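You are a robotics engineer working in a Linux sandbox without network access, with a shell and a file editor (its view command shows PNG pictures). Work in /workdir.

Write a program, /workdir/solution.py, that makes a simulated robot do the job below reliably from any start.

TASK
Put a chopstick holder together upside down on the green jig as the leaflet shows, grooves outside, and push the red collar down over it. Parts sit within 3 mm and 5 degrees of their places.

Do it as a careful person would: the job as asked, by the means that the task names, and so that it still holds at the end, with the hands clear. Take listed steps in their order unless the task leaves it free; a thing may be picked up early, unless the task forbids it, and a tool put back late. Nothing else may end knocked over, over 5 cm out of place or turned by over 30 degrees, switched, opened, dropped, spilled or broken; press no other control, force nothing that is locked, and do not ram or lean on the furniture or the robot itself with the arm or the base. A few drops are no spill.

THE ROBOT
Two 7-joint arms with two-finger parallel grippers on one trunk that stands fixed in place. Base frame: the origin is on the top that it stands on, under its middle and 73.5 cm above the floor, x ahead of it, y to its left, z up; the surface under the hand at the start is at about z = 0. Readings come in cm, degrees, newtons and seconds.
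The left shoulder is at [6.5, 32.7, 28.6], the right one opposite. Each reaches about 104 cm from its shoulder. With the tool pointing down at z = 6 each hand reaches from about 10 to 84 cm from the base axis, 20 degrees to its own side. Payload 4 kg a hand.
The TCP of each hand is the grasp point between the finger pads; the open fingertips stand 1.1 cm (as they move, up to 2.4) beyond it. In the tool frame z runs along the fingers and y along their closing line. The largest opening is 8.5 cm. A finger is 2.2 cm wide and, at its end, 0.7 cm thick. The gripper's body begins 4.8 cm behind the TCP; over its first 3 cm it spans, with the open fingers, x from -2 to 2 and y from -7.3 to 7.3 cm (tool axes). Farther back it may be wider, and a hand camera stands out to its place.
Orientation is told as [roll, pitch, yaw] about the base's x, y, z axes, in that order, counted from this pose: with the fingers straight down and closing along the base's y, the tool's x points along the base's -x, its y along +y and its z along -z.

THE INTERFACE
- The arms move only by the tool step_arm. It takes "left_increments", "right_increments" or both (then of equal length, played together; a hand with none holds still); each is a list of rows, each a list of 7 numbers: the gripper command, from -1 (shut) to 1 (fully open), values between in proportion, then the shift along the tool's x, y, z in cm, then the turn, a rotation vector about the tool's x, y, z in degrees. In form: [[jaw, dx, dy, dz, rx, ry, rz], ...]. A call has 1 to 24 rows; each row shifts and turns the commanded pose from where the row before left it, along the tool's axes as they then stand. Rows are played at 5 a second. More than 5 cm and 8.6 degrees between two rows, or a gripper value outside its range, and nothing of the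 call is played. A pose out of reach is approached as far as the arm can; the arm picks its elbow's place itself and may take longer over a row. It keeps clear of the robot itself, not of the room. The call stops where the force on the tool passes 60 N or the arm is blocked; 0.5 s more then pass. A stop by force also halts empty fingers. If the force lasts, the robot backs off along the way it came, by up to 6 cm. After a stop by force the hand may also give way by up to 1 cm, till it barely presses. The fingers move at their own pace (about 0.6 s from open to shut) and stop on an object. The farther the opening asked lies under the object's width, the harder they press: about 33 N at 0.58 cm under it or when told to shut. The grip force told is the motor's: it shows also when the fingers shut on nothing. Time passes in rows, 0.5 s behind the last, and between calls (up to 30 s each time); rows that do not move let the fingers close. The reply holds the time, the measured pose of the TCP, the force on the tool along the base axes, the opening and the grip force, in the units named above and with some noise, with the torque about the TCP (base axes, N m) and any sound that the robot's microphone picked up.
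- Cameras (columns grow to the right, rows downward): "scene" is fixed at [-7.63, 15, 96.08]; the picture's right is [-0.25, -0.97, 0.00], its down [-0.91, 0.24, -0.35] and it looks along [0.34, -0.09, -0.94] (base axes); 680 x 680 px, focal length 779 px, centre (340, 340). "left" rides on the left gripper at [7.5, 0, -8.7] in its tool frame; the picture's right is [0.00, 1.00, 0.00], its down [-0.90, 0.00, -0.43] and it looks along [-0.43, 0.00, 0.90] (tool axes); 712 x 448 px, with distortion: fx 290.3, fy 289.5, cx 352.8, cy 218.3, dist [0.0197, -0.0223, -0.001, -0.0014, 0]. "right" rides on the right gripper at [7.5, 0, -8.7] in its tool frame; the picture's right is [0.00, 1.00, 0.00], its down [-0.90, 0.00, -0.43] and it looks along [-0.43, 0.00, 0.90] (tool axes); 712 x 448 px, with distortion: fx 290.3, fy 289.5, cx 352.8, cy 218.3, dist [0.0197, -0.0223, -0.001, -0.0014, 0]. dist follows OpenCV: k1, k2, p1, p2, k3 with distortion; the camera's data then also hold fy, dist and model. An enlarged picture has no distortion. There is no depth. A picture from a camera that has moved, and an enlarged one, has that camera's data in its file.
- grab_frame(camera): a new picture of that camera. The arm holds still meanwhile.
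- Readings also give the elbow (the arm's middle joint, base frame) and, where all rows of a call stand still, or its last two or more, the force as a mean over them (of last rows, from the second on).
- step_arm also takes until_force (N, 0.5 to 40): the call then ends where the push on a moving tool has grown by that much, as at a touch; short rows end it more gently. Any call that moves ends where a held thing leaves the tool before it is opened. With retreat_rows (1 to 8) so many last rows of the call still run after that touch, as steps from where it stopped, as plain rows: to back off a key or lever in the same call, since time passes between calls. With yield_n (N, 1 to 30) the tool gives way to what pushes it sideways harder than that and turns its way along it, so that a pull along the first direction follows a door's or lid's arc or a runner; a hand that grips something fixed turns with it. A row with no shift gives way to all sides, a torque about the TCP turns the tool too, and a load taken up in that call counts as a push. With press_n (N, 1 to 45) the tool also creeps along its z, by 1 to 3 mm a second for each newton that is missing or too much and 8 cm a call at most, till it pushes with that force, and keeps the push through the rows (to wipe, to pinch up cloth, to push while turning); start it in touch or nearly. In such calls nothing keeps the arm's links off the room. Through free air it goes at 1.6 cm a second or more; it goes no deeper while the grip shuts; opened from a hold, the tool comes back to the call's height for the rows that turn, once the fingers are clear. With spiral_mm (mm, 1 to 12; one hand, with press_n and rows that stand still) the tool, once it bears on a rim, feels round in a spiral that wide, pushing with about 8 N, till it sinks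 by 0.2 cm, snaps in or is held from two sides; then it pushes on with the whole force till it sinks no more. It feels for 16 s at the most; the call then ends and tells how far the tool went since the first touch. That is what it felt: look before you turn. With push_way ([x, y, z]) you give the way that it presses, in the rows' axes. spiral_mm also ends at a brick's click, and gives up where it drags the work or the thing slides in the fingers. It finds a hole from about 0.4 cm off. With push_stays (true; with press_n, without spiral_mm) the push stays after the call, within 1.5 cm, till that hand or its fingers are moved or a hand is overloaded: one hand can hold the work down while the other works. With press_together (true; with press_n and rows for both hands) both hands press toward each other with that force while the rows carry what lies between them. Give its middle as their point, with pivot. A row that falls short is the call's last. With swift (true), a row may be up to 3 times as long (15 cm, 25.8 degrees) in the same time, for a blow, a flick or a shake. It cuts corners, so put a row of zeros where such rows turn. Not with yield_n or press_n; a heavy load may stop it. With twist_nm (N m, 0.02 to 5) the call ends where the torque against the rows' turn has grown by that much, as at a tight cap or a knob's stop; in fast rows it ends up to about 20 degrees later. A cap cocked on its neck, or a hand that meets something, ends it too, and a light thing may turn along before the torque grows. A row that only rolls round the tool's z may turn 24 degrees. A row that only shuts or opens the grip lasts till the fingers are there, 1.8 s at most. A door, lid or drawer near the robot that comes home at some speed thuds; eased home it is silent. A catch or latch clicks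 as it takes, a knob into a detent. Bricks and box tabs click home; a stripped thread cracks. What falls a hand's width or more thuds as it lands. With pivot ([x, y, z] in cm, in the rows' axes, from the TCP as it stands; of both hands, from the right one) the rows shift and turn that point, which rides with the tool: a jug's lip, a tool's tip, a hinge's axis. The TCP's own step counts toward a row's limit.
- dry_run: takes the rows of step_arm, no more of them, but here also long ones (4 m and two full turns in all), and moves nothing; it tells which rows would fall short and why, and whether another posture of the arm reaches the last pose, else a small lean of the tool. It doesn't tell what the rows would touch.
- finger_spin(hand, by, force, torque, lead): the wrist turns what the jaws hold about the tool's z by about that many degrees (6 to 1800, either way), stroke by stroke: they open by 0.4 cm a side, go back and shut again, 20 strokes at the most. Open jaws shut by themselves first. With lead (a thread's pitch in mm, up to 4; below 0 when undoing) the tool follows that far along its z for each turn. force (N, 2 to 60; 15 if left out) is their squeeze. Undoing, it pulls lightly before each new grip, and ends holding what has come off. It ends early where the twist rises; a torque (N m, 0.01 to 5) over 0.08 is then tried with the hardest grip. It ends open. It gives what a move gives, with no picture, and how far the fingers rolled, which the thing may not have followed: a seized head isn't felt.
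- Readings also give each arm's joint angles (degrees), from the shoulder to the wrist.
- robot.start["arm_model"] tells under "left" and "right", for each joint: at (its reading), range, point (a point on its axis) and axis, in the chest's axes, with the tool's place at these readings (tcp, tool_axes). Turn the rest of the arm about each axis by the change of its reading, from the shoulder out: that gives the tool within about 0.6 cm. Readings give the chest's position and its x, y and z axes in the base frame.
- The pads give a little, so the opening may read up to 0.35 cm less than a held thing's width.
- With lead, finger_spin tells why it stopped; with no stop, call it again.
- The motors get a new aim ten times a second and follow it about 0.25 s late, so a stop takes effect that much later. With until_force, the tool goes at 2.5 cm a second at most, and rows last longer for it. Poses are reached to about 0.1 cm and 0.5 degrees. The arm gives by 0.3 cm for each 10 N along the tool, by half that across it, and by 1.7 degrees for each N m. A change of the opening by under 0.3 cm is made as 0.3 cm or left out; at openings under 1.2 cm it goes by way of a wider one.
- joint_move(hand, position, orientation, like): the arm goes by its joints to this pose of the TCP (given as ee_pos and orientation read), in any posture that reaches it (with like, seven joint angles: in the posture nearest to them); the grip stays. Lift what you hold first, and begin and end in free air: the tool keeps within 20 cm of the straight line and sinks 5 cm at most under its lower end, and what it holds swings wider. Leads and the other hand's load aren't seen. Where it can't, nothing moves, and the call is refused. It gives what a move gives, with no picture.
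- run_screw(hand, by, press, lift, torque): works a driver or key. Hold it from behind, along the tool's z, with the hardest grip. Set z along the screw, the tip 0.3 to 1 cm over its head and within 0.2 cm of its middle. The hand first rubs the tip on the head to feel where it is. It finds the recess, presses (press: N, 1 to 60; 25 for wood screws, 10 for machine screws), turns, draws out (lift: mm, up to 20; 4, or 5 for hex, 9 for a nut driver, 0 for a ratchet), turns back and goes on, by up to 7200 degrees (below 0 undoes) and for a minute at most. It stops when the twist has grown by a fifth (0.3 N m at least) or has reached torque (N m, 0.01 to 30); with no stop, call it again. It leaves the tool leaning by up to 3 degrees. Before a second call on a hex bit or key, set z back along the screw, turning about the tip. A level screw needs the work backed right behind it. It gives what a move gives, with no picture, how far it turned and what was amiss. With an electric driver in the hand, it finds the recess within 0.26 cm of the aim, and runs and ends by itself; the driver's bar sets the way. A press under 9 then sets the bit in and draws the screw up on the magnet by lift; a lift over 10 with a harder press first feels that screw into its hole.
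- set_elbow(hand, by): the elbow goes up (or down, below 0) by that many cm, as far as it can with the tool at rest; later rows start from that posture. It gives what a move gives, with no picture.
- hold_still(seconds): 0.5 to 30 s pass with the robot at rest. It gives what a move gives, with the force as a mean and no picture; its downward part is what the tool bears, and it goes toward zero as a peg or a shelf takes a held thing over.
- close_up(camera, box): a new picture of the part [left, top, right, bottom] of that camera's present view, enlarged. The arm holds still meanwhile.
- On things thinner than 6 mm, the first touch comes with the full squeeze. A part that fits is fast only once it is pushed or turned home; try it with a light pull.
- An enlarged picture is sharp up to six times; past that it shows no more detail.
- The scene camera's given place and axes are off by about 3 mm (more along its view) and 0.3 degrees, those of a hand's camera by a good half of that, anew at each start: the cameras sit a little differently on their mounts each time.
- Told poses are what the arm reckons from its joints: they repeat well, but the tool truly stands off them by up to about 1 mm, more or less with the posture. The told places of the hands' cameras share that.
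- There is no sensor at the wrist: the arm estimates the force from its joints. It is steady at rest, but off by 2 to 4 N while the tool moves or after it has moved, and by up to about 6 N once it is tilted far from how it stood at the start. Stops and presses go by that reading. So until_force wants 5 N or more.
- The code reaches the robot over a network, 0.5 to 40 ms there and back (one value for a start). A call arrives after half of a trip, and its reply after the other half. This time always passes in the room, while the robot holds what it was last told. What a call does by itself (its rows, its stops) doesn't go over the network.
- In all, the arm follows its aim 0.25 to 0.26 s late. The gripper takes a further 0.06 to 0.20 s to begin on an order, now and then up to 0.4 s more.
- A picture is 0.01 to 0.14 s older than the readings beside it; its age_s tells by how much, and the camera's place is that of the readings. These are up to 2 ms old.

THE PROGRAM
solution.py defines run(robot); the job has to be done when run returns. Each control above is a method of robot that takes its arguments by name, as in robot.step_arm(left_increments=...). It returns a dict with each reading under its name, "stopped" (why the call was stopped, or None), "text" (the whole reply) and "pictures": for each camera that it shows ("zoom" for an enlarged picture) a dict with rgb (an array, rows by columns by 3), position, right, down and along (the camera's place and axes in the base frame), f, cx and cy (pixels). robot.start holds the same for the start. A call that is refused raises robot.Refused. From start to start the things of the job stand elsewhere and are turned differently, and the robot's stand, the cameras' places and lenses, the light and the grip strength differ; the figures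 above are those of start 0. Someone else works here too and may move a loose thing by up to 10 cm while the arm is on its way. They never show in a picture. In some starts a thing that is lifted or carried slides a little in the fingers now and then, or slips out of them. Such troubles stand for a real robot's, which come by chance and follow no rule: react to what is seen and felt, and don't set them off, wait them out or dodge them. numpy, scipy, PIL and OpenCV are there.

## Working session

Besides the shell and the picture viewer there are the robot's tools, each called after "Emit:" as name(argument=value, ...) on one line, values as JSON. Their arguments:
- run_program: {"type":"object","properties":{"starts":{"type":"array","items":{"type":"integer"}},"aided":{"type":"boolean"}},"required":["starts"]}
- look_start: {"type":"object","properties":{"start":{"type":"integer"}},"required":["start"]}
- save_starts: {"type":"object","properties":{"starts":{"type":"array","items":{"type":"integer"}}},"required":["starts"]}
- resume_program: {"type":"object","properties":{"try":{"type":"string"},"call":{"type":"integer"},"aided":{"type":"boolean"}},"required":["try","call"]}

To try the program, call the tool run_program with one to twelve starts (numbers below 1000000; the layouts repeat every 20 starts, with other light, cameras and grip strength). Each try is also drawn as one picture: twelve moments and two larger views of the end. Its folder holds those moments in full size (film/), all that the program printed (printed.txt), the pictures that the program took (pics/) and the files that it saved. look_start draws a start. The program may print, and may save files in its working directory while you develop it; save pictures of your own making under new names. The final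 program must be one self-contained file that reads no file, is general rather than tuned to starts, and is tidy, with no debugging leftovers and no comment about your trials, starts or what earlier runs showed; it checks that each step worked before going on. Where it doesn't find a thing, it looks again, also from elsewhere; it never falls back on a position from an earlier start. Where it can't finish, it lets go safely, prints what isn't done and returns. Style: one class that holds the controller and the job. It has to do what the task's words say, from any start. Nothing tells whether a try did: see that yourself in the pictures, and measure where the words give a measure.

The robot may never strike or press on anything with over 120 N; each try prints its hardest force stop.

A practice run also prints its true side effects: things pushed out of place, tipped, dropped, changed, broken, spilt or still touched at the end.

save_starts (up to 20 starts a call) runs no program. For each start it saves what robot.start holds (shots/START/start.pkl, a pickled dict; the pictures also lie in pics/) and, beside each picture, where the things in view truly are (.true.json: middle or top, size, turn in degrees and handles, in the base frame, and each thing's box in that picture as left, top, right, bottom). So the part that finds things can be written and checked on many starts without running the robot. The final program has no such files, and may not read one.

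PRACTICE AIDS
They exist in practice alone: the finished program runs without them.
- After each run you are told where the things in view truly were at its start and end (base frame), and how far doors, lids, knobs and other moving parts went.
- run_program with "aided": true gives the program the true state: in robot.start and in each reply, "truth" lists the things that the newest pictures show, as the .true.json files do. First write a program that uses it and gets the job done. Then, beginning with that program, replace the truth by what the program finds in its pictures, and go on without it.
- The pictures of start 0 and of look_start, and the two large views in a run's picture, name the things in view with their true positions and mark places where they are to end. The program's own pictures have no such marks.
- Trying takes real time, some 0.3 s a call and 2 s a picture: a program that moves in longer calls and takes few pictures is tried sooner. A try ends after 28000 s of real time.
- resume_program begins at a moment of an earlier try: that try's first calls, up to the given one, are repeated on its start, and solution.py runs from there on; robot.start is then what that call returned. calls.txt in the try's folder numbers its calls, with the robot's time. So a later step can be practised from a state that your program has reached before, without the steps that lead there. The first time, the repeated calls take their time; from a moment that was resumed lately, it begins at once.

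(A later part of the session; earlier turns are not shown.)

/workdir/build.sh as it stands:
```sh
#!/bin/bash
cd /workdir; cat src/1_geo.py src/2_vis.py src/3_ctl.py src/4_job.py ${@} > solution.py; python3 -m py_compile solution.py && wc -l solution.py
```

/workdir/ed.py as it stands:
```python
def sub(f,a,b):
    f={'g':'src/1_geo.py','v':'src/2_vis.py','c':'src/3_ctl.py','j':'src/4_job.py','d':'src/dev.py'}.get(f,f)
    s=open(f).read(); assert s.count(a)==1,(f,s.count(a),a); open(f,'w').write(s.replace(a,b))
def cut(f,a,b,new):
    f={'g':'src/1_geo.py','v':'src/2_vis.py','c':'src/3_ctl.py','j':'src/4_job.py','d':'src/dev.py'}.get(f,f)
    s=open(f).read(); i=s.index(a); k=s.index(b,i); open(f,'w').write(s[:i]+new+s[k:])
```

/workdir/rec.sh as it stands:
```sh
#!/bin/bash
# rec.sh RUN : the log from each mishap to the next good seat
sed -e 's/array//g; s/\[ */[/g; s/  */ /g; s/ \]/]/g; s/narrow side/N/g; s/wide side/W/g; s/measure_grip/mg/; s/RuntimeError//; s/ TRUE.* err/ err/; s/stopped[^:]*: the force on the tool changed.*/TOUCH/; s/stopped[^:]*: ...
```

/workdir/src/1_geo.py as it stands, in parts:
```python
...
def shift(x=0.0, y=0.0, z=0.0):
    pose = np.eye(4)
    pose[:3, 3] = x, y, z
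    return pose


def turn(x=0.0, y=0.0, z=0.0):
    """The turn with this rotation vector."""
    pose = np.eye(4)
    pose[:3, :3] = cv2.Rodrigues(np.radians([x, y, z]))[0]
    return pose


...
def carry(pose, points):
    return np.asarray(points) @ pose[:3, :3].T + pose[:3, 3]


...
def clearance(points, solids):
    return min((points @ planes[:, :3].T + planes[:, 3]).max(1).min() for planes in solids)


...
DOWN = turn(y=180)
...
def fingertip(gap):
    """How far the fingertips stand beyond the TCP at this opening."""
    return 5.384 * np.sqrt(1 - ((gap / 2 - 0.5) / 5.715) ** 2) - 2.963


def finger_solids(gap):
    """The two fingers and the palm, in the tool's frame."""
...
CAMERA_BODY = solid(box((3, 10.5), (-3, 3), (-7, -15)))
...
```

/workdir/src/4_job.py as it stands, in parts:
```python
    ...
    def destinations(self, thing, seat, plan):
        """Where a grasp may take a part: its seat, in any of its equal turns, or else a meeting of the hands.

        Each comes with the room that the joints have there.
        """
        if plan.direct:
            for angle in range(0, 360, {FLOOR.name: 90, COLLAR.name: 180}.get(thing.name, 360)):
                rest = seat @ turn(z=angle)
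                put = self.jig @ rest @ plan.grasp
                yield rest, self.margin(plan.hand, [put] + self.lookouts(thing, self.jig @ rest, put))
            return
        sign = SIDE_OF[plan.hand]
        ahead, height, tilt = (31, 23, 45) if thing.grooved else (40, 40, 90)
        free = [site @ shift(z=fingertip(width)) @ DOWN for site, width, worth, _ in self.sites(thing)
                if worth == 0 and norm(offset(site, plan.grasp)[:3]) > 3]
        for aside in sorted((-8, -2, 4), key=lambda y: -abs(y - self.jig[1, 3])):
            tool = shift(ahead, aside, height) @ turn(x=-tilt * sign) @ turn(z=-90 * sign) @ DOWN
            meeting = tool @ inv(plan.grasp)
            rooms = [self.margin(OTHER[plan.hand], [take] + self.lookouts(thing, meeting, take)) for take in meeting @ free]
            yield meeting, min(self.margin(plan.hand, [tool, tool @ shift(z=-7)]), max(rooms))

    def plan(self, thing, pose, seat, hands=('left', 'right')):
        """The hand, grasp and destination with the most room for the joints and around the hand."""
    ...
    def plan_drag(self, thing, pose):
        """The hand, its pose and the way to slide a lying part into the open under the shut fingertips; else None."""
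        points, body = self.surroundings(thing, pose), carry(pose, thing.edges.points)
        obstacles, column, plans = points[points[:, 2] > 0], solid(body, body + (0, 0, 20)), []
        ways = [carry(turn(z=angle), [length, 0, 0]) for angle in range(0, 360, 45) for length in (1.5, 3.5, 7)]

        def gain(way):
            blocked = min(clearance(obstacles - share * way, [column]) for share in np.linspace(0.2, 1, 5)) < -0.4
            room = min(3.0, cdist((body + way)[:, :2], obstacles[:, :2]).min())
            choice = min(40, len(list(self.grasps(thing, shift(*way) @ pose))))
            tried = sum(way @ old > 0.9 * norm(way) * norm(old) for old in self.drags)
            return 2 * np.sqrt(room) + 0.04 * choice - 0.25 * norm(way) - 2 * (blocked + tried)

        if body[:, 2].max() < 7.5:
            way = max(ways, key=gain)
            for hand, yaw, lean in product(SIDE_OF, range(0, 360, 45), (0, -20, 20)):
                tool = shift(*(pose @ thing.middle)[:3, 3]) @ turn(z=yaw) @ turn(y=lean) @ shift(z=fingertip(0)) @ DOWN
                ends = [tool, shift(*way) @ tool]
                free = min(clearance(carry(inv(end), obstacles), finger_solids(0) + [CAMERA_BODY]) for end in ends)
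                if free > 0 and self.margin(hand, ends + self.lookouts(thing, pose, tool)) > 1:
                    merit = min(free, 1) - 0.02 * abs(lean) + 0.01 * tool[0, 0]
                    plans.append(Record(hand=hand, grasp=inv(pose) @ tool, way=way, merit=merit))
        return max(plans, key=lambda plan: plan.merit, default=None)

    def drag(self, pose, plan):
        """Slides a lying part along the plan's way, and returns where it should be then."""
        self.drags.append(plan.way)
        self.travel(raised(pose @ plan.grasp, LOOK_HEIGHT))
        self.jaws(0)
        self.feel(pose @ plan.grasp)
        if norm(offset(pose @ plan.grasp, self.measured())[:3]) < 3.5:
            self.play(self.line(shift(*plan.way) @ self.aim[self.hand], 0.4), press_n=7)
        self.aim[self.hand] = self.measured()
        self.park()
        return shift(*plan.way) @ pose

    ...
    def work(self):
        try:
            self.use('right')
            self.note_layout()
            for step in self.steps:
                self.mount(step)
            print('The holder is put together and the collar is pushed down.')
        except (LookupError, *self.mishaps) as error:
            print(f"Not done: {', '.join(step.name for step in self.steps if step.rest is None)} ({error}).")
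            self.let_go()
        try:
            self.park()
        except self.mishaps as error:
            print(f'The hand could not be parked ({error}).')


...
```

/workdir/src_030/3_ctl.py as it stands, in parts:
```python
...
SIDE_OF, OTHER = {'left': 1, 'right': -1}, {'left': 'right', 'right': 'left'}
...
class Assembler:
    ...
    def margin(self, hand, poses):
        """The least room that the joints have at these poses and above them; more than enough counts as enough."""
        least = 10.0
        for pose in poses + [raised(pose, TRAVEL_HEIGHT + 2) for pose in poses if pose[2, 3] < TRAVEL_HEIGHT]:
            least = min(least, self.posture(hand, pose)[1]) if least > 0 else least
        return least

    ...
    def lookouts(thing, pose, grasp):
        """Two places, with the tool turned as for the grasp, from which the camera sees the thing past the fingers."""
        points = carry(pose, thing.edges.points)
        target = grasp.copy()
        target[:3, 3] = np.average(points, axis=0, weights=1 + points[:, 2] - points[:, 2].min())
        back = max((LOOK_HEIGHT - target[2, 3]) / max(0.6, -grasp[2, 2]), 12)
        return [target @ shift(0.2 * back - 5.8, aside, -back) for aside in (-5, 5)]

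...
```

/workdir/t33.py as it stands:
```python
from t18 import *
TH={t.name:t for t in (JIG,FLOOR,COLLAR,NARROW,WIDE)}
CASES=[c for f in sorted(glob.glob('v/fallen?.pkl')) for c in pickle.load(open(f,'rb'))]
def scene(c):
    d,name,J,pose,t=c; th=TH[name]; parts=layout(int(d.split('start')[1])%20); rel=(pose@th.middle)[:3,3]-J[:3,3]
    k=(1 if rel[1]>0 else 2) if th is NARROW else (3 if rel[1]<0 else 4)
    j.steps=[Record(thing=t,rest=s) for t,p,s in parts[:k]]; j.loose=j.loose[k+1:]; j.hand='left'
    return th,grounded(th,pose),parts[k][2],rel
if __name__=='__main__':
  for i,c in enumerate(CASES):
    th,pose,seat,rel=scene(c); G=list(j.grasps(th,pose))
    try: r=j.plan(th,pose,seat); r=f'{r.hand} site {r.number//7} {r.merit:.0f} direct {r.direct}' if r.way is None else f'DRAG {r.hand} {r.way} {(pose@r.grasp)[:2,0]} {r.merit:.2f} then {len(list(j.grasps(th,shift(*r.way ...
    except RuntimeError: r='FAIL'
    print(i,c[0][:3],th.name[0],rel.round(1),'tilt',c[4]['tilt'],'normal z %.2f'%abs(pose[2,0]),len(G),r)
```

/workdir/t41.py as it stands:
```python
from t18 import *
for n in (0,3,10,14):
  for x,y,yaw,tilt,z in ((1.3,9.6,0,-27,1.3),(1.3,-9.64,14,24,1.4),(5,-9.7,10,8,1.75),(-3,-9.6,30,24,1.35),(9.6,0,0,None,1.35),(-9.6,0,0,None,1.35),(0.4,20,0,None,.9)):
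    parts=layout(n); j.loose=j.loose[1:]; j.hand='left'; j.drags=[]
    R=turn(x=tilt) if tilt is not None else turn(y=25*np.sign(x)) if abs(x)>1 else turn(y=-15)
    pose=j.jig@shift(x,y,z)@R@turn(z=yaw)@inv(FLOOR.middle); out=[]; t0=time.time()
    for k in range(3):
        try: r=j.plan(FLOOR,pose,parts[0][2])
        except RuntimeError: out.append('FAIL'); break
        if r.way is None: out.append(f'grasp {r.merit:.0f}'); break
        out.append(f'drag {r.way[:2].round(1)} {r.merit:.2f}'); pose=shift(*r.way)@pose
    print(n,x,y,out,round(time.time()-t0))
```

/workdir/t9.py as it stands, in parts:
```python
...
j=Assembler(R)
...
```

```bash
cd /workdir && cat > t42.py <<'E'
from ed import *
cut('j', '''        if body[:, 2].max() < 7.5:
''', '''    def drag(self, pose, plan):
''', '''        for way in sorted(ways, key=gain, reverse=True)[:8] if body[:, 2].max() < 7.5 else ():
            for hand, yaw, lean in product(SIDE_OF, range(0, 360, 45), (0, -20, 20)):
                tool = shift(*(pose @ thing.middle)[:3, 3]) @ turn(z=yaw) @ turn(y=lean) @ shift(z=fingertip(0)) @ DOWN
                ends = [tool, shift(*way) @ tool]
                free = min(clearance(carry(inv(end), obstacles), finger_solids(0) + [CAMERA_BODY]) for end in ends)
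                if free > 0 and self.margin(hand, ends + self.lookouts(thing, pose, tool)) > 1:
                    merit = min(free, 1) - 0.02 * abs(lean) + 0.01 * tool[0, 0]
                    plans.append(Record(hand=hand, grasp=inv(pose) @ tool, way=way, merit=merit))
            if plans:
                break
        return max(plans, key=lambda plan: plan.merit, default=None)

''')
sub('j', '''            rooms = [self.margin(OTHER[plan.hand], [take] + self.lookouts(thing, meeting, take)) for take in meeting @ free]
            yield meeting, min(self.margin(plan.hand, [tool, tool @ shift(z=-7)]), max(rooms))
''', '''            takes = [meeting @ grasp for grasp in free]
            rooms = [self.margin(OTHER[plan.hand], [take] + self.lookouts(thing, meeting, take)) for take in takes]
            yield meeting, min(self.margin(plan.hand, [tool, tool @ shift(z=-7)]), max(rooms, default=0))
''')
sub('j', '''        except (LookupError, *self.mishaps) as error:
''', '''        except Exception as error:
''')
E
python3 t42.py && ./build.sh && (python3 t33.py > v/t33.txt 2>&1 & python3 t41.py | grep -v "\['grasp"; wait; grep -v direct v/t33.txt; grep -c direct v/t33.txt)
```

```text
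1291 solution.py
[[-175. -126. -175.    2. -175. -117. -175.]
 [ 175.  126.  175.  145.  175.  117.  175.]]
0 1.3 9.6 ['drag [-1.5  0. ] 0.11', 'grasp 6'] 15
0 1.3 -9.64 ['drag [-4.9 -4.9] 0.05', 'grasp 10'] 14
0 5 -9.7 ['drag [7. 0.] -0.09', 'grasp 16'] 15
3 1.3 9.6 ['drag [-1.5  0. ] 0.11', 'grasp 6'] 15
3 1.3 -9.64 ['drag [-3.5  0. ] 0.07', 'grasp 3'] 16
3 5 -9.7 ['drag [7. 0.] -0.09', 'grasp 16'] 16
10 1.3 9.6 ['drag [-1.5  0. ] 0.11', 'grasp 6'] 14
10 1.3 -9.64 ['drag [-4.9 -4.9] 0.05', 'grasp 11'] 10
10 5 -9.7 ['drag [7. 0.] -0.09', 'grasp 16'] 12
10 0.4 20 ['FAIL'] 14
14 1.3 9.6 ['drag [-1.5  0. ] 0.11', 'grasp 5'] 12
14 1.3 -9.64 ['drag [-3.5  0. ] 0.07', 'grasp 3'] 14
14 5 -9.7 ['drag [7. 0.] -0.09', 'grasp 16'] 13
14 0.4 20 ['FAIL'] 20
[[-175. -126. -175.    2. -175. -117. -175.]
 [ 175.  126.  175.  145.  175.  117.  175.]]
8 019 n [ 1.  -4.6  7.3] tilt 23 normal z 0.38 0 FAIL
9 019 w [ -2.6 -21.5   0.3] tilt 90 normal z 1.00 0 DRAG left [-3.5  0.   0. ] [ 0.71 -0.71] 1.01 then 56
10 019 n [10.9 -3.3  0.3] tilt 90 normal z 1.00 0 DRAG left [3.5 0.  0. ] [ 1. -0.] 1.01 then 56
23 019 n [-2.7 15.3  0.3] tilt 90 normal z 1.00 0 DRAG left [0.  1.5 0. ] [-0. -1.] 1.00 then 0
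26 020 n [ 10.3 -11.9   1.8] tilt 92 normal z 0.83 0 DRAG right [7. 0. 0.] [ 1. -0.] 1.01 then 0
35 020 w [ -2.9 -17.1   0.3] tilt 90 normal z 1.00 0 DRAG left [-3.5  0.   0. ] [ 1. -0.] 1.01 then 56
30
```

```bash
cd /workdir && cat t9.py | head -20; cat > t43.py <<'E'
from t33 import *
for i in (8,23,26):
    c=CASES[i]; th,pose,seat,rel=scene(c); out=[]
    if hasattr(j,'drags'): j.drags=[]
    for k in range(3):
        try: r=j.plan(th,pose,seat)
        except RuntimeError: out.append('FAIL'); break
        if r.way is None: out.append(f'grasp {r.merit:.0f}'); break
        out.append(f'drag {r.way[:2].round(1)} {r.merit:.2f}'); pose=shift(*r.way)@pose
        if hasattr(j,'drags'): j.drags.append(r.way)
    print(i,c[0],rel.round(1),c[3][:3,2].round(2),out)
E
python3 t43.py | tail -3; cp solution.py /tmp/new.py; mv src src_new; cp -r src_030 src; ./build.sh; python3 t43.py | tail -3; rm -r src; mv src_new src; ./build.sh
```

```text
from off import *
st=pickle.load(open(sorted(glob.glob('shots/*/start.pkl'))[0],'rb'))
class R: start=st; Refused=KeyError
j=Assembler(R)
print(np.array(st['arm_model']['right']['range']).T)
if __name__=='__main__':
  for z in (2.5,19,27):
    print(z,[ (r,j.posture('right',shift(6+r,-33,z)@turn(z=90)@DOWN)[0][[1,3,5]].round().astype(int).tolist()) for r in (14,18,22,26,30)])
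  for c,yaw in (((24,-27.1),46),((21.8,-27.4),-24),((24.9,-25.3),176),((20,-27),100),((6.3,-17.4),107)):
    j.jig=shift(35,6); pose=shift(*c)@turn(z=yaw); out=[]
    for n,(g,lean) in enumerate(j.grasps(COLLAR,pose)):
        p=pose@g; out.append(round(j.margin('right',[p]+j.lookouts(COLLAR,pose,p))))
    print(c,out)
8 019_start11 [ 1.  -4.6  7.3] [0.01 0.38 0.92] ['FAIL']
23 019_start9 [-2.7 15.3  0.3] [ 0.09 -1.    0.  ] ['drag [0.  1.5] 1.00', 'drag [-0.  -1.5] 1.00', 'drag [-1.1  1.1] 1.00']
26 020_start1 [ 10.3 -11.9   1.8] [ 0.73 -0.68 -0.04] ['drag [7. 0.] 1.01', 'drag [1.1 1.1] 1.01', 'drag [0.  1.5] 1.01']
1284 solution.py
8 019_start11 [ 1.  -4.6  7.3] [0.01 0.38 0.92] ['FAIL']
23 019_start9 [-2.7 15.3  0.3] [ 0.09 -1.    0.  ] ['drag [-1.1 -1.1] 0.32', 'grasp -6']
26 020_start1 [ 10.3 -11.9   1.8] [ 0.73 -0.68 -0.04] ['drag [7. 0.] 1.01', 'drag [1.1 1.1] 1.01', 'drag [0.  1.5] 1.01']
1291 solution.py
```

```bash
cd /workdir && python3 - <<'E'
from ed import *
sub('j', "return 2 * np.sqrt(room) + 0.04 * choice - 0.25 * norm(way) - 2 * (blocked + tried)", "return np.sqrt(room) + 0.35 * np.sqrt(choice) - 0.2 * norm(way) - 2 * (blocked + tried)")
E
./build.sh && sed -i 's/for i in (8,23,26)/for i in (9,10,23,26,35)/' t43.py && sed -i 's/for n in (0,3,10,14)/for n in (0,3)/' t41.py && (python3 t43.py > v/t33.txt 2>&1 & python3 t41.py | grep -v "\['grasp"; wait; tail -5 v/t33.txt)
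```

```text
1291 solution.py
[[-175. -126. -175.    2. -175. -117. -175.]
 [ 175.  126.  175.  145.  175.  117.  175.]]
0 1.3 9.6 ['drag [-7.  0.] 0.11', 'grasp 12'] 12
0 1.3 -9.64 ['drag [-7.  0.] 0.07', 'grasp 7'] 12
0 5 -9.7 ['drag [7. 0.] -0.09', 'grasp 16'] 11
3 1.3 9.6 ['drag [-7.  0.] 0.11', 'grasp 12'] 12
3 1.3 -9.64 ['drag [-3.5  0. ] 0.07', 'grasp 3'] 13
3 5 -9.7 ['drag [7. 0.] -0.09', 'grasp 16'] 14
9 019_start11 [ -2.6 -21.5   0.3] [ 0.05 -1.    0.  ] ['drag [-1.5  0. ] 1.01', 'grasp -8']
10 019_start13 [10.9 -3.3  0.3] [-0.07 -1.   -0.01] ['drag [3.5 0. ] 1.01', 'grasp -1']
23 019_start9 [-2.7 15.3  0.3] [ 0.09 -1.    0.  ] ['drag [-1.1  1.1] 1.00', 'grasp -8']
26 020_start1 [ 10.3 -11.9   1.8] [ 0.73 -0.68 -0.04] ['drag [1.5 0. ] 1.01', 'drag [ 2.5 -2.5] 1.01', 'drag [1.1 1.1] 1.01']
35 020_start0 [ -2.9 -17.1   0.3] [-0.04  1.    0.01] ['drag [-3.5  0. ] 1.01', 'grasp -1']
```

```bash
cd /workdir && ./build.sh src/dev.py src/dev_place.py
```

```text
1388 solution.py
```

Emit:
run_program(starts=[0,3,15,17], aided=true)

```text
start 0: the program ran to its end; ended at 2105 s after 773 calls; force stops 0; side effects: none; picture: runs/032_start0/film.png
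truly, at the start (base frame, cm): wide side middle [34.0, 18.0, 7.1], turned -90.0 degrees; narrow side middle [34.0, 28.5, 7.1], turned -90.0 degrees; wide side middle [34.0, -16.0, 7.1], turned -90.0 degrees; narrow side middle [34.0, -26.5, 7.1], turned -90.0 degrees; square floor middle [22.0, 20.0, 1.9], turned -70.0 degrees; red collar middle [6.5, -13.1, 0.8], turned 19.0 degrees; leaflet middle [50.4, -6.7, 13.3], turned -93.0 degrees; g clamp middle [59.0, 48.0, 1.3], turned -70.0 degrees
truly, at the end (base frame, cm): wide side middle [34.0, 18.0, 7.1], turned -90.0 degrees; narrow side middle [34.0, 28.5, 7.1], turned -90.0 degrees; wide side middle [34.0, -16.0, 7.1], turned -90.0 degrees; narrow side middle [34.0, -26.5, 7.1], turned -90.0 degrees; square floor middle [31.0, 9.5, 1.7], turned 90.0 degrees; red collar middle [6.5, -13.1, 0.8], turned 19.0 degrees
Trying the floor again: test drop.
Trying the floor again: no hand can get at the floor.
Trying the floor again: no hand can get at the floor.
Trying the floor again: no hand can get at the floor.
Trying the floor again: no hand can get at the floor.
Trying the floor again: no hand can get at the floor.
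Trying the floor again: it had to be slid into the open first.
Trying the floor again: it had to be slid into the open first.
Trying the floor again: it had to be slid into the open first.
Not done: the floor (it had to be slid into the open first).
['test drop', 'no hand can get at floor', 'no hand can get at floor', 'no hand can get at floor', 'no hand can get at floor', 'no hand can get at floor', 'no hand can get at floor', 'no hand can get at floor', 'no hand can get at floor', 'no hand can get at floor', 'no hand can get at floor', 'no hand can get at floor', 'no hand can get at floor', 'no hand can get at floor', 'it had to be slid into open first']

start 3: the program ran to its end; ended at 515 s after 218 calls; force stops 0; side effects: none; picture: runs/032_start3/film.png
truly, at the start (base frame, cm): wide side middle [34.0, 18.0, 7.1], turned -90.0 degrees; narrow side middle [34.0, 28.5, 7.1], turned -90.0 degrees; wide side middle [34.0, -16.0, 7.1], turned -90.0 degrees; narrow side middle [34.0, -26.5, 7.1], turned -90.0 degrees; square floor middle [22.0, 20.0, 1.9], turned -70.0 degrees; red collar middle [18.8, -16.9, 0.8], turned -16.0 degrees; leaflet middle [52.9, -10.3, 13.3], turned -89.0 degrees
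truly, at the end (base frame, cm): wide side middle [34.0, 18.0, 7.1], turned -90.0 degrees; narrow side middle [34.0, 28.5, 7.1], turned -90.0 degrees; wide side middle [34.0, -16.0, 7.1], turned -90.0 degrees; narrow side middle [34.0, -26.5, 7.1], turned -90.0 degrees; square floor middle [30.0, 0.9, 12.0], turned 180.0 degrees; red collar middle [18.8, -16.9, 0.8], turned -16.0 degrees
Trying the floor again: test drop.
Trying the floor again: it had to be slid into the open first.
The holder is put together and the collar is pushed down.
['test drop']

start 15: the program ran to its end; ended at 358 s after 158 calls; force stops 0; side effects: none; picture: runs/032_start15/film.png
truly, at the start (base frame, cm): wide side middle [39.0, 23.0, 7.1], turned -90.0 degrees; narrow side middle [39.0, 33.5, 7.1], turned -90.0 degrees; wide side middle [39.0, -11.0, 7.1], turned -90.0 degrees; narrow side middle [39.0, -21.5, 7.1], turned -90.0 degrees; square floor middle [27.0, 25.0, 1.9], turned -70.0 degrees; red collar middle [27.8, -13.4, 0.8], turned 111.0 degrees; g clamp middle [64.0, 53.0, 1.3], turned -70.0 degrees; leaflet middle [56.4, 10.0, 13.3], turned -98.0 degrees
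truly, at the end (base frame, cm): wide side middle [39.0, 23.0, 7.1], turned -90.0 degrees; narrow side middle [39.0, 33.5, 7.1], turned -90.0 degrees; wide side middle [39.0, -11.0, 7.1], turned -90.0 degrees; narrow side middle [39.0, -21.5, 7.1], turned -90.0 degrees; square floor middle [35.0, 6.0, 12.0], turned 90.0 degrees; red collar middle [27.8, -13.4, 0.8], turned 111.0 degrees
Trying the floor again: test drop.
The holder is put together and the collar is pushed down.
['test drop']

start 17: the program ran to its end; ended at 2063 s after 901 calls; force stops 0; side effects: none; picture: runs/032_start17/film.png
truly, at the start (base frame, cm): wide side middle [39.0, 13.0, 7.1], turned -90.0 degrees; narrow side middle [39.0, 23.5, 7.1], turned -90.0 degrees; wide side middle [39.0, -21.0, 7.1], turned -90.0 degrees; narrow side middle [39.0, -31.5, 7.1], turned -90.0 degrees; square floor middle [27.0, 15.0, 1.9], turned -70.0 degrees; red collar middle [15.1, -13.4, 0.8], turned -116.0 degrees; leaflet middle [56.2, -0.5, 13.3], turned -84.0 degrees
truly, at the end (base frame, cm): wide side middle [39.0, 13.0, 7.1], turned -90.0 degrees; narrow side middle [39.0, 23.5, 7.1], turned -90.0 degrees; wide side middle [39.0, -21.0, 7.1], turned -90.0 degrees; narrow side middle [39.0, -31.5, 7.1], turned -90.0 degrees; square floor middle [44.4, 19.5, 2.0], turned 6.0 degrees; red collar middle [15.1, -13.4, 0.8], turned -116.0 degrees
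Trying the floor again: test drop.
Trying the floor again: no hand can get at the floor.
Trying the floor again: no hand can get at the floor.
Trying the floor again: no hand can get at the floor.
Trying the floor again: no hand can get at the floor.
Trying the floor again: no hand can get at the floor.
Trying the floor again: no hand can get at the floor.
Trying the floor again: it had to be slid into the open first.
Trying the floor again: no hand can get at the floor.
Not done: the floor (no hand can get at the floor).
['test drop', 'no hand can get at floor', 'no hand can get at floor', 'no hand can get at floor', 'no hand can get at floor', 'no hand can get at floor', 'no hand can get at floor', 'no hand can get at floor', 'no hand can get at floor', 'no hand can get at floor', 'no hand can get at floor', 'no hand can get at floor', 'no hand can get at floor', 'no hand can get at floor', 'no hand can get at floor', 'no hand can get at floor', 'no hand can get at floor', 'no hand can get at floor', 'no hand can get at floor', 'no hand can get at floor', 'no hand can get at floor']
```

```bash
cd /workdir; for r in 0 17; do echo "== $r"; W=130 ./rec.sh 032_start$r | grep -v "inspect floor.*None\|examine floor 0.[0-4]\|no hand" | head -26; done
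```

```text
== 0
LANDED 0 6.998480200592789 [(([1. , 8.51, 1.7]), 90.0, 38)]
75 173s v16-16 r plan ('floor', 'right', 28) 16.4 
111 245s v26-26 l take_stock floor [1 9 2]0.51 [4 -28 3]0.41 [-8 19 3]0.33
111 245s v26-26 l plan DRAG left [-4.95 4.95 0.]
134 336s v30-32 l examine floor 0.94 [0.14 -0.13 -0.11 1.57 -1.54 0.32] at [0.85 8.46 1.82] err [-0.16 0.13 -0.04]
174 462s v42-42 l take_stock floor [1 9 2]0.59 [-9 19 3]0.37
174 462s v42-42 l plan DRAG right [-4.95 4.95 0.]
182 500s v42-44 r examine floor 0.82 [0.09 -0.14 -0.2 2.37 -2.25 0.17] at [0.79 8.59 1.86] err [-0.04 0.02 -0.04]
220 593s v54-54 l take_stock floor [1 9 2]0.59 [-8 19 3]0.38 [4 -23 9]0.36
228 625s v54-56 r examine floor 0.81 [-0.1 0.13 -0.22 -2.46 1.91 0.04] at [0.78 8.6 1.89] err [-0.06 0.02 -0.03]
266 732s v66-66 l take_stock floor [1 9 2]0.56 [-8 20 3]0.38 [5 27 4]0.32
274 768s v66-68 r examine floor 0.8 [-0.07 0.12 -0.18 -3.02 1.13 0.34] at [0.79 8.59 1.86] err [-0.06 0.02 -0.01]
312 875s v78-78 l take_stock floor [1 9 2]0.59 [-8 19 3]0.35
320 912s v78-80 r examine floor 0.82 [0.13 0.09 -0.18 2.31 2.16 0.06] at [0.79 8.59 1.88] err [-0.05 0.03 -0.]
358 1015s v90-90 l take_stock floor [4 29 4]0.45 [1 9 2]0.40 [-9 19 3]0.37
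358 1015s v90-90 l plan DRAG left [7. 0. 0.]
365 1048s v90-92 l examine floor 0.58 None at [4.03 28.56 3.84] 
365 1048s v92-92 l plan DRAG right [-3.5 0. 0.]
374 1092s v92-94 r examine floor 0.58 None at [-9.14 18.82 3.24] 
402 1156s v102-102 l take_stock floor [1 -26 4]0.57 [1 20 4]0.53 [1 -20 4]0.51 [1 9 2]0.45
402 1156s v102-102 l plan DRAG left [-3.5 0. 0.]
409 1186s v102-104 l examine floor 0.57 None at [0.73 -26.22 3.72] 
417 1204s v104-106 l examine floor 0.65 None at [0.75 19.56 3.72] 
425 1216s v106-108 l examine floor 0.66 [-0.61 -0.65 -0.2 -0.31 2.39 -4.73] at [0.87 -20.51 3.66] err [-0.43 -28.15 1.46]
469 1332s v118-118 l take_stock floor [4 23 6]0.43 [1 9 2]0.40 [-8 19 3]0.34
469 1332s v118-118 l plan DRAG right [-4.95 4.95 0.]
== 17
LANDED 17 8.994213001173978 [(([9.52, 23.52, 2.]), 6.0, 127)]
75 180s v16-16 r plan ('floor', 'right', 0) 17.0 
111 269s v26-26 l take_stock floor [10 24 2]0.40 [-8 19 2]0.38
111 269s v26-26 l plan ('floor', 'left', 15) 12.9 
134 339s v30-32 l examine floor 0.58 None at [9.55 23.86 2.03] 
134 339s v32-32 l plan ('floor', 'left', 5) 5.6 
172 419s v42-42 r take_stock floor [1 30 3]0.73 [1 15 3]0.72 [9 24 2]0.46 [-7 6 2]0.41
172 419s v42-42 r plan DRAG right [-3.5 0. 0.]
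179 449s v42-44 r examine floor 0.79 [0.54 1.22 1.24 -0.1 -3.63 2.82] at [1.22 30.14 3.18] err [-7.08 5.27 1.22]
216 531s v54-54 l take_stock floor [10 24 2]0.44 [-8 19 3]0.39 [4 -27 11]0.36 [11 22 3]0.36
216 531s v54-54 l plan ('floor', 'left', 15) 12.6 
223 559s v54-56 l examine floor 0.56 None at [9.4 23.55 2.01] 
223 559s v56-56 l plan ('floor', 'left', 19) 3.3 
261 621s v66-66 r take_stock floor [1 30 3]0.71 [1 -15 3]0.65 [1 21 3]0.64 [1 -22 3]0.62
261 621s v66-66 r plan DRAG right [-3.5 0. 0.]
268 647s v66-68 r examine floor 0.87 [0.38 0.8 1.27 -2.48 -2.79 -1.99] at [1.09 29.91 3.2] err [-7.13 5.55 1.23]
305 725s v78-78 l take_stock floor [3 -23 6]0.58 [10 24 2]0.44 [-8 19 3]0.38
305 725s v78-78 l plan ('floor', 'left', 15) 12.8 
312 752s v78-80 l examine floor 0.53 None at [9.43 23.55 2.03] 
312 752s v80-80 l plan ('floor', 'left', 19) 2.1 
350 814s v90-90 r take_stock floor [1 21 3]0.79 [9 24 2]0.53 [-7 6 2]0.36 [-7 -7 2]0.34
350 814s v90-90 r plan DRAG left [-3.5 0. 0.]
358 835s v90-92 l examine floor 1.0 [-1.09 -0.67 1.1 -0.54 -1.32 1.67] at [1.25 21.02 3.2] err [-7. -1.12 1.21]
397 914s v102-102 l take_stock floor [10 24 2]0.46 [-8 19 3]0.37
397 914s v102-102 l plan ('floor', 'left', 15) 12.6 
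404 942s v102-104 l examine floor 0.56 None at [9.41 23.54 2.02] 
```

```bash
cd /workdir && cat show.py | head -30; python3 show.py 032_start17 30 31 54 55
```

```text
from off import *
TH={t.name:t for t in (JIG,FLOOR,COLLAR,NARROW,WIDE)}
d=sys.argv[1]; S=pickle.load(open(f'/workdir/runs/{d}/views.pkl','rb')); ims=[]
for a in sys.argv[2:]:
    i=int(a); s=S[i]; p=dict(s['p']); p['rgb']=cv2.imdecode(p['rgb'],1)
    v=make_view(p,s['hand'],placed(finger_solids(s['gap']),s['tool'])); v.rgb=p['rgb']
    if s.get('lens') is not None: v.eye=v.told@s['lens']
    F=s.get('fits') or (S[i+1].get('fits') if i+1<len(S) and S[i+1]['tag']==s['tag'] else None)
    im=draw(v,[(TH[F[-1][0]],F[-1][3])],F[-1][5]) if F else draw(v,[])
    cv2.putText(im,f"{i} {s['tag']} {F[-1][4] if F else 0:.2f}",(5,20),0,.6,(255,255,255),2); ims.append(im)
mont(ims,'/workdir/v/a.png')
```

View /workdir/v/a.png

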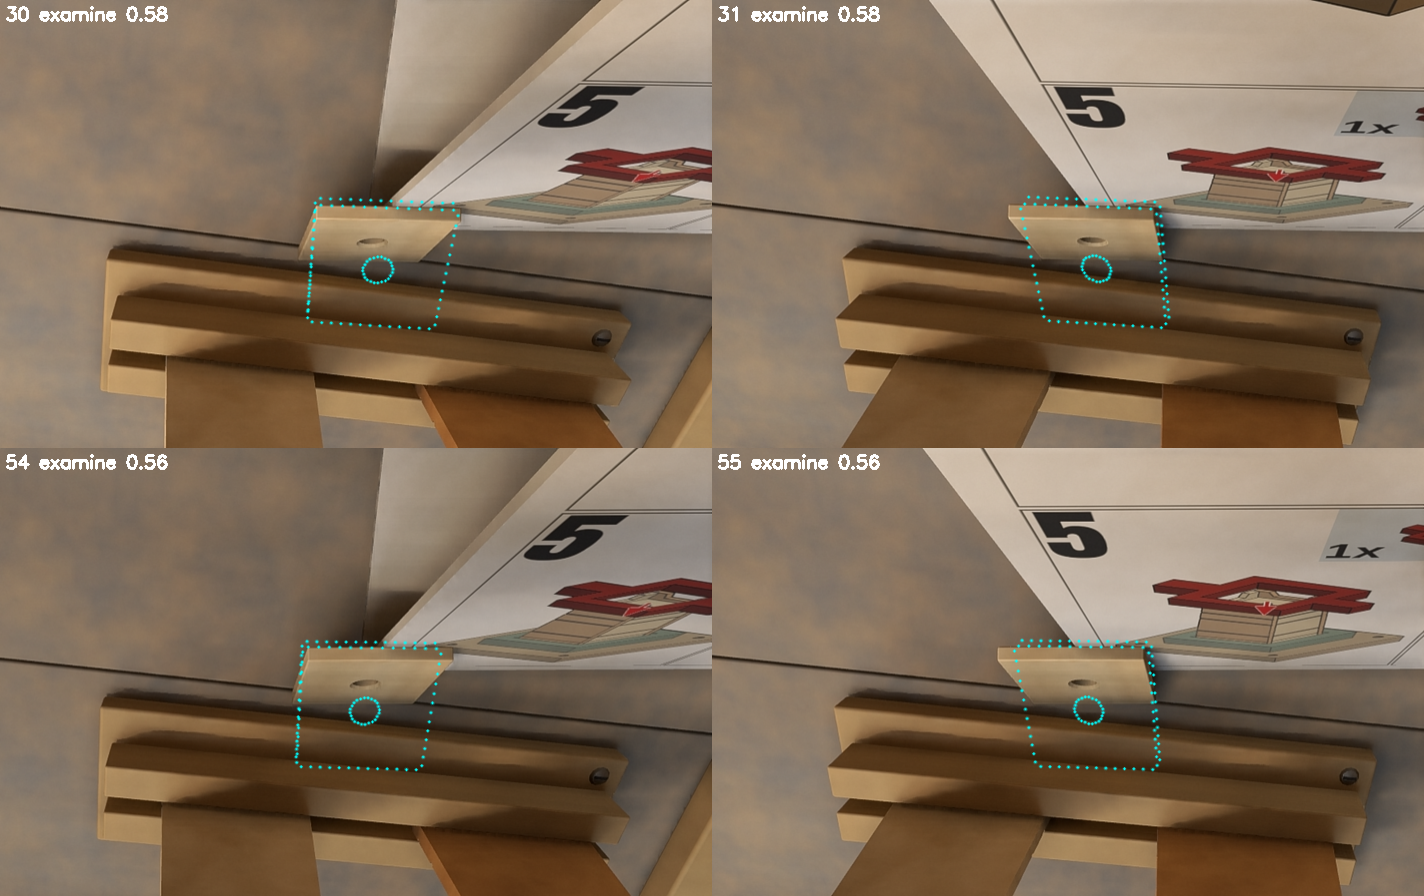

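```bash
cd /workdir && python3 - <<'E'
from ed import *
sub('j', "ends = [tool, shift(*way) @ tool]", "ends = [shift(z=0.5) @ tool, shift(*way + (0, 0, 0.5)) @ tool]")
E
./build.sh && sed -i 's/for x,y,yaw,tilt,z in ((1.3,9.6,0,-27,1.3),/for x,y,yaw,tilt,z in ((.85,8.5,0,-38,1.8),(1.3,9.6,0,-27,1.3),/; s/for n in (0,3)/for n in (0,)/' t41.py && python3 t41.py | tail -8
awk '{ if (length($0) > 130) print FILENAME": "FNR": "length($0) }' src/[1-4]_*.py; python3 -m pyflakes solution.py 2>&1 | head; python3 - <<'E'
import ast,re
s=open('/workdir/solution.py').read(); t=ast.parse(s)
names=set()
for n in t.body:
    if isinstance(n,ast.Assign):
        for x in ast.walk(n.targets[0]):
            if isinstance(x,ast.Name): names.add(x.id)
    elif isinstance(n,(ast.FunctionDef,)): names.add(n.name)
    elif isinstance(n,ast.ClassDef): names|={f.name for f in n.body if isinstance(f,ast.FunctionDef)}
    elif isinstance(n,(ast.Import,ast.ImportFrom)): names|={a.asname or a.name for a in n.names}
print([n for n in names if len(re.findall(r'\b'+n+r'\b',s))<2])
print([f.name for f in ast.walk(t) if isinstance(f,ast.FunctionDef) and not ast.get_docstring(f)])
E
```

```text
1291 solution.py
0 0.85 8.5 ['drag [-4.9  4.9] 0.49', 'grasp 6'] 9
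0 1.3 9.6 ['drag [-7.  0.] 0.13', 'grasp 12'] 11
0 1.3 -9.64 ['drag [-7.  0.] 0.13', 'grasp 7'] 10
0 5 -9.7 ['drag [7. 0.] 0.08', 'grasp 16'] 9
0 -3 -9.6 ['grasp 2'] 1
0 9.6 0 ['grasp 14'] 1
0 -9.6 0 ['grasp 12'] 1
0 0.4 20 ['grasp 1'] 1
src/1_geo.py: 121: 156
src/1_geo.py: 174: 133
src/2_vis.py: 271: 131
src/4_job.py: 302: 138
src/4_job.py: 464: 131
python3.13: No module named pyflakes
['__init__', 'run', 'PIN_TOP']
['shift', 'nudge', 'carry', 'raised', 'square', 'box', 'ring', 'placed', 'clearance', 'project', 'in_sight', 'run', 'unpack', 'misfit', 'score', '__init__', 'held', 'mounted', 'measured', 'gap', 'play', 'line', 'confirm', 'jaws', 'release', 'rise', 'park', 'look', 'bring', 'lowest_fingertip', 'set_collar', 'is_seated', 'work', 'gain']
```

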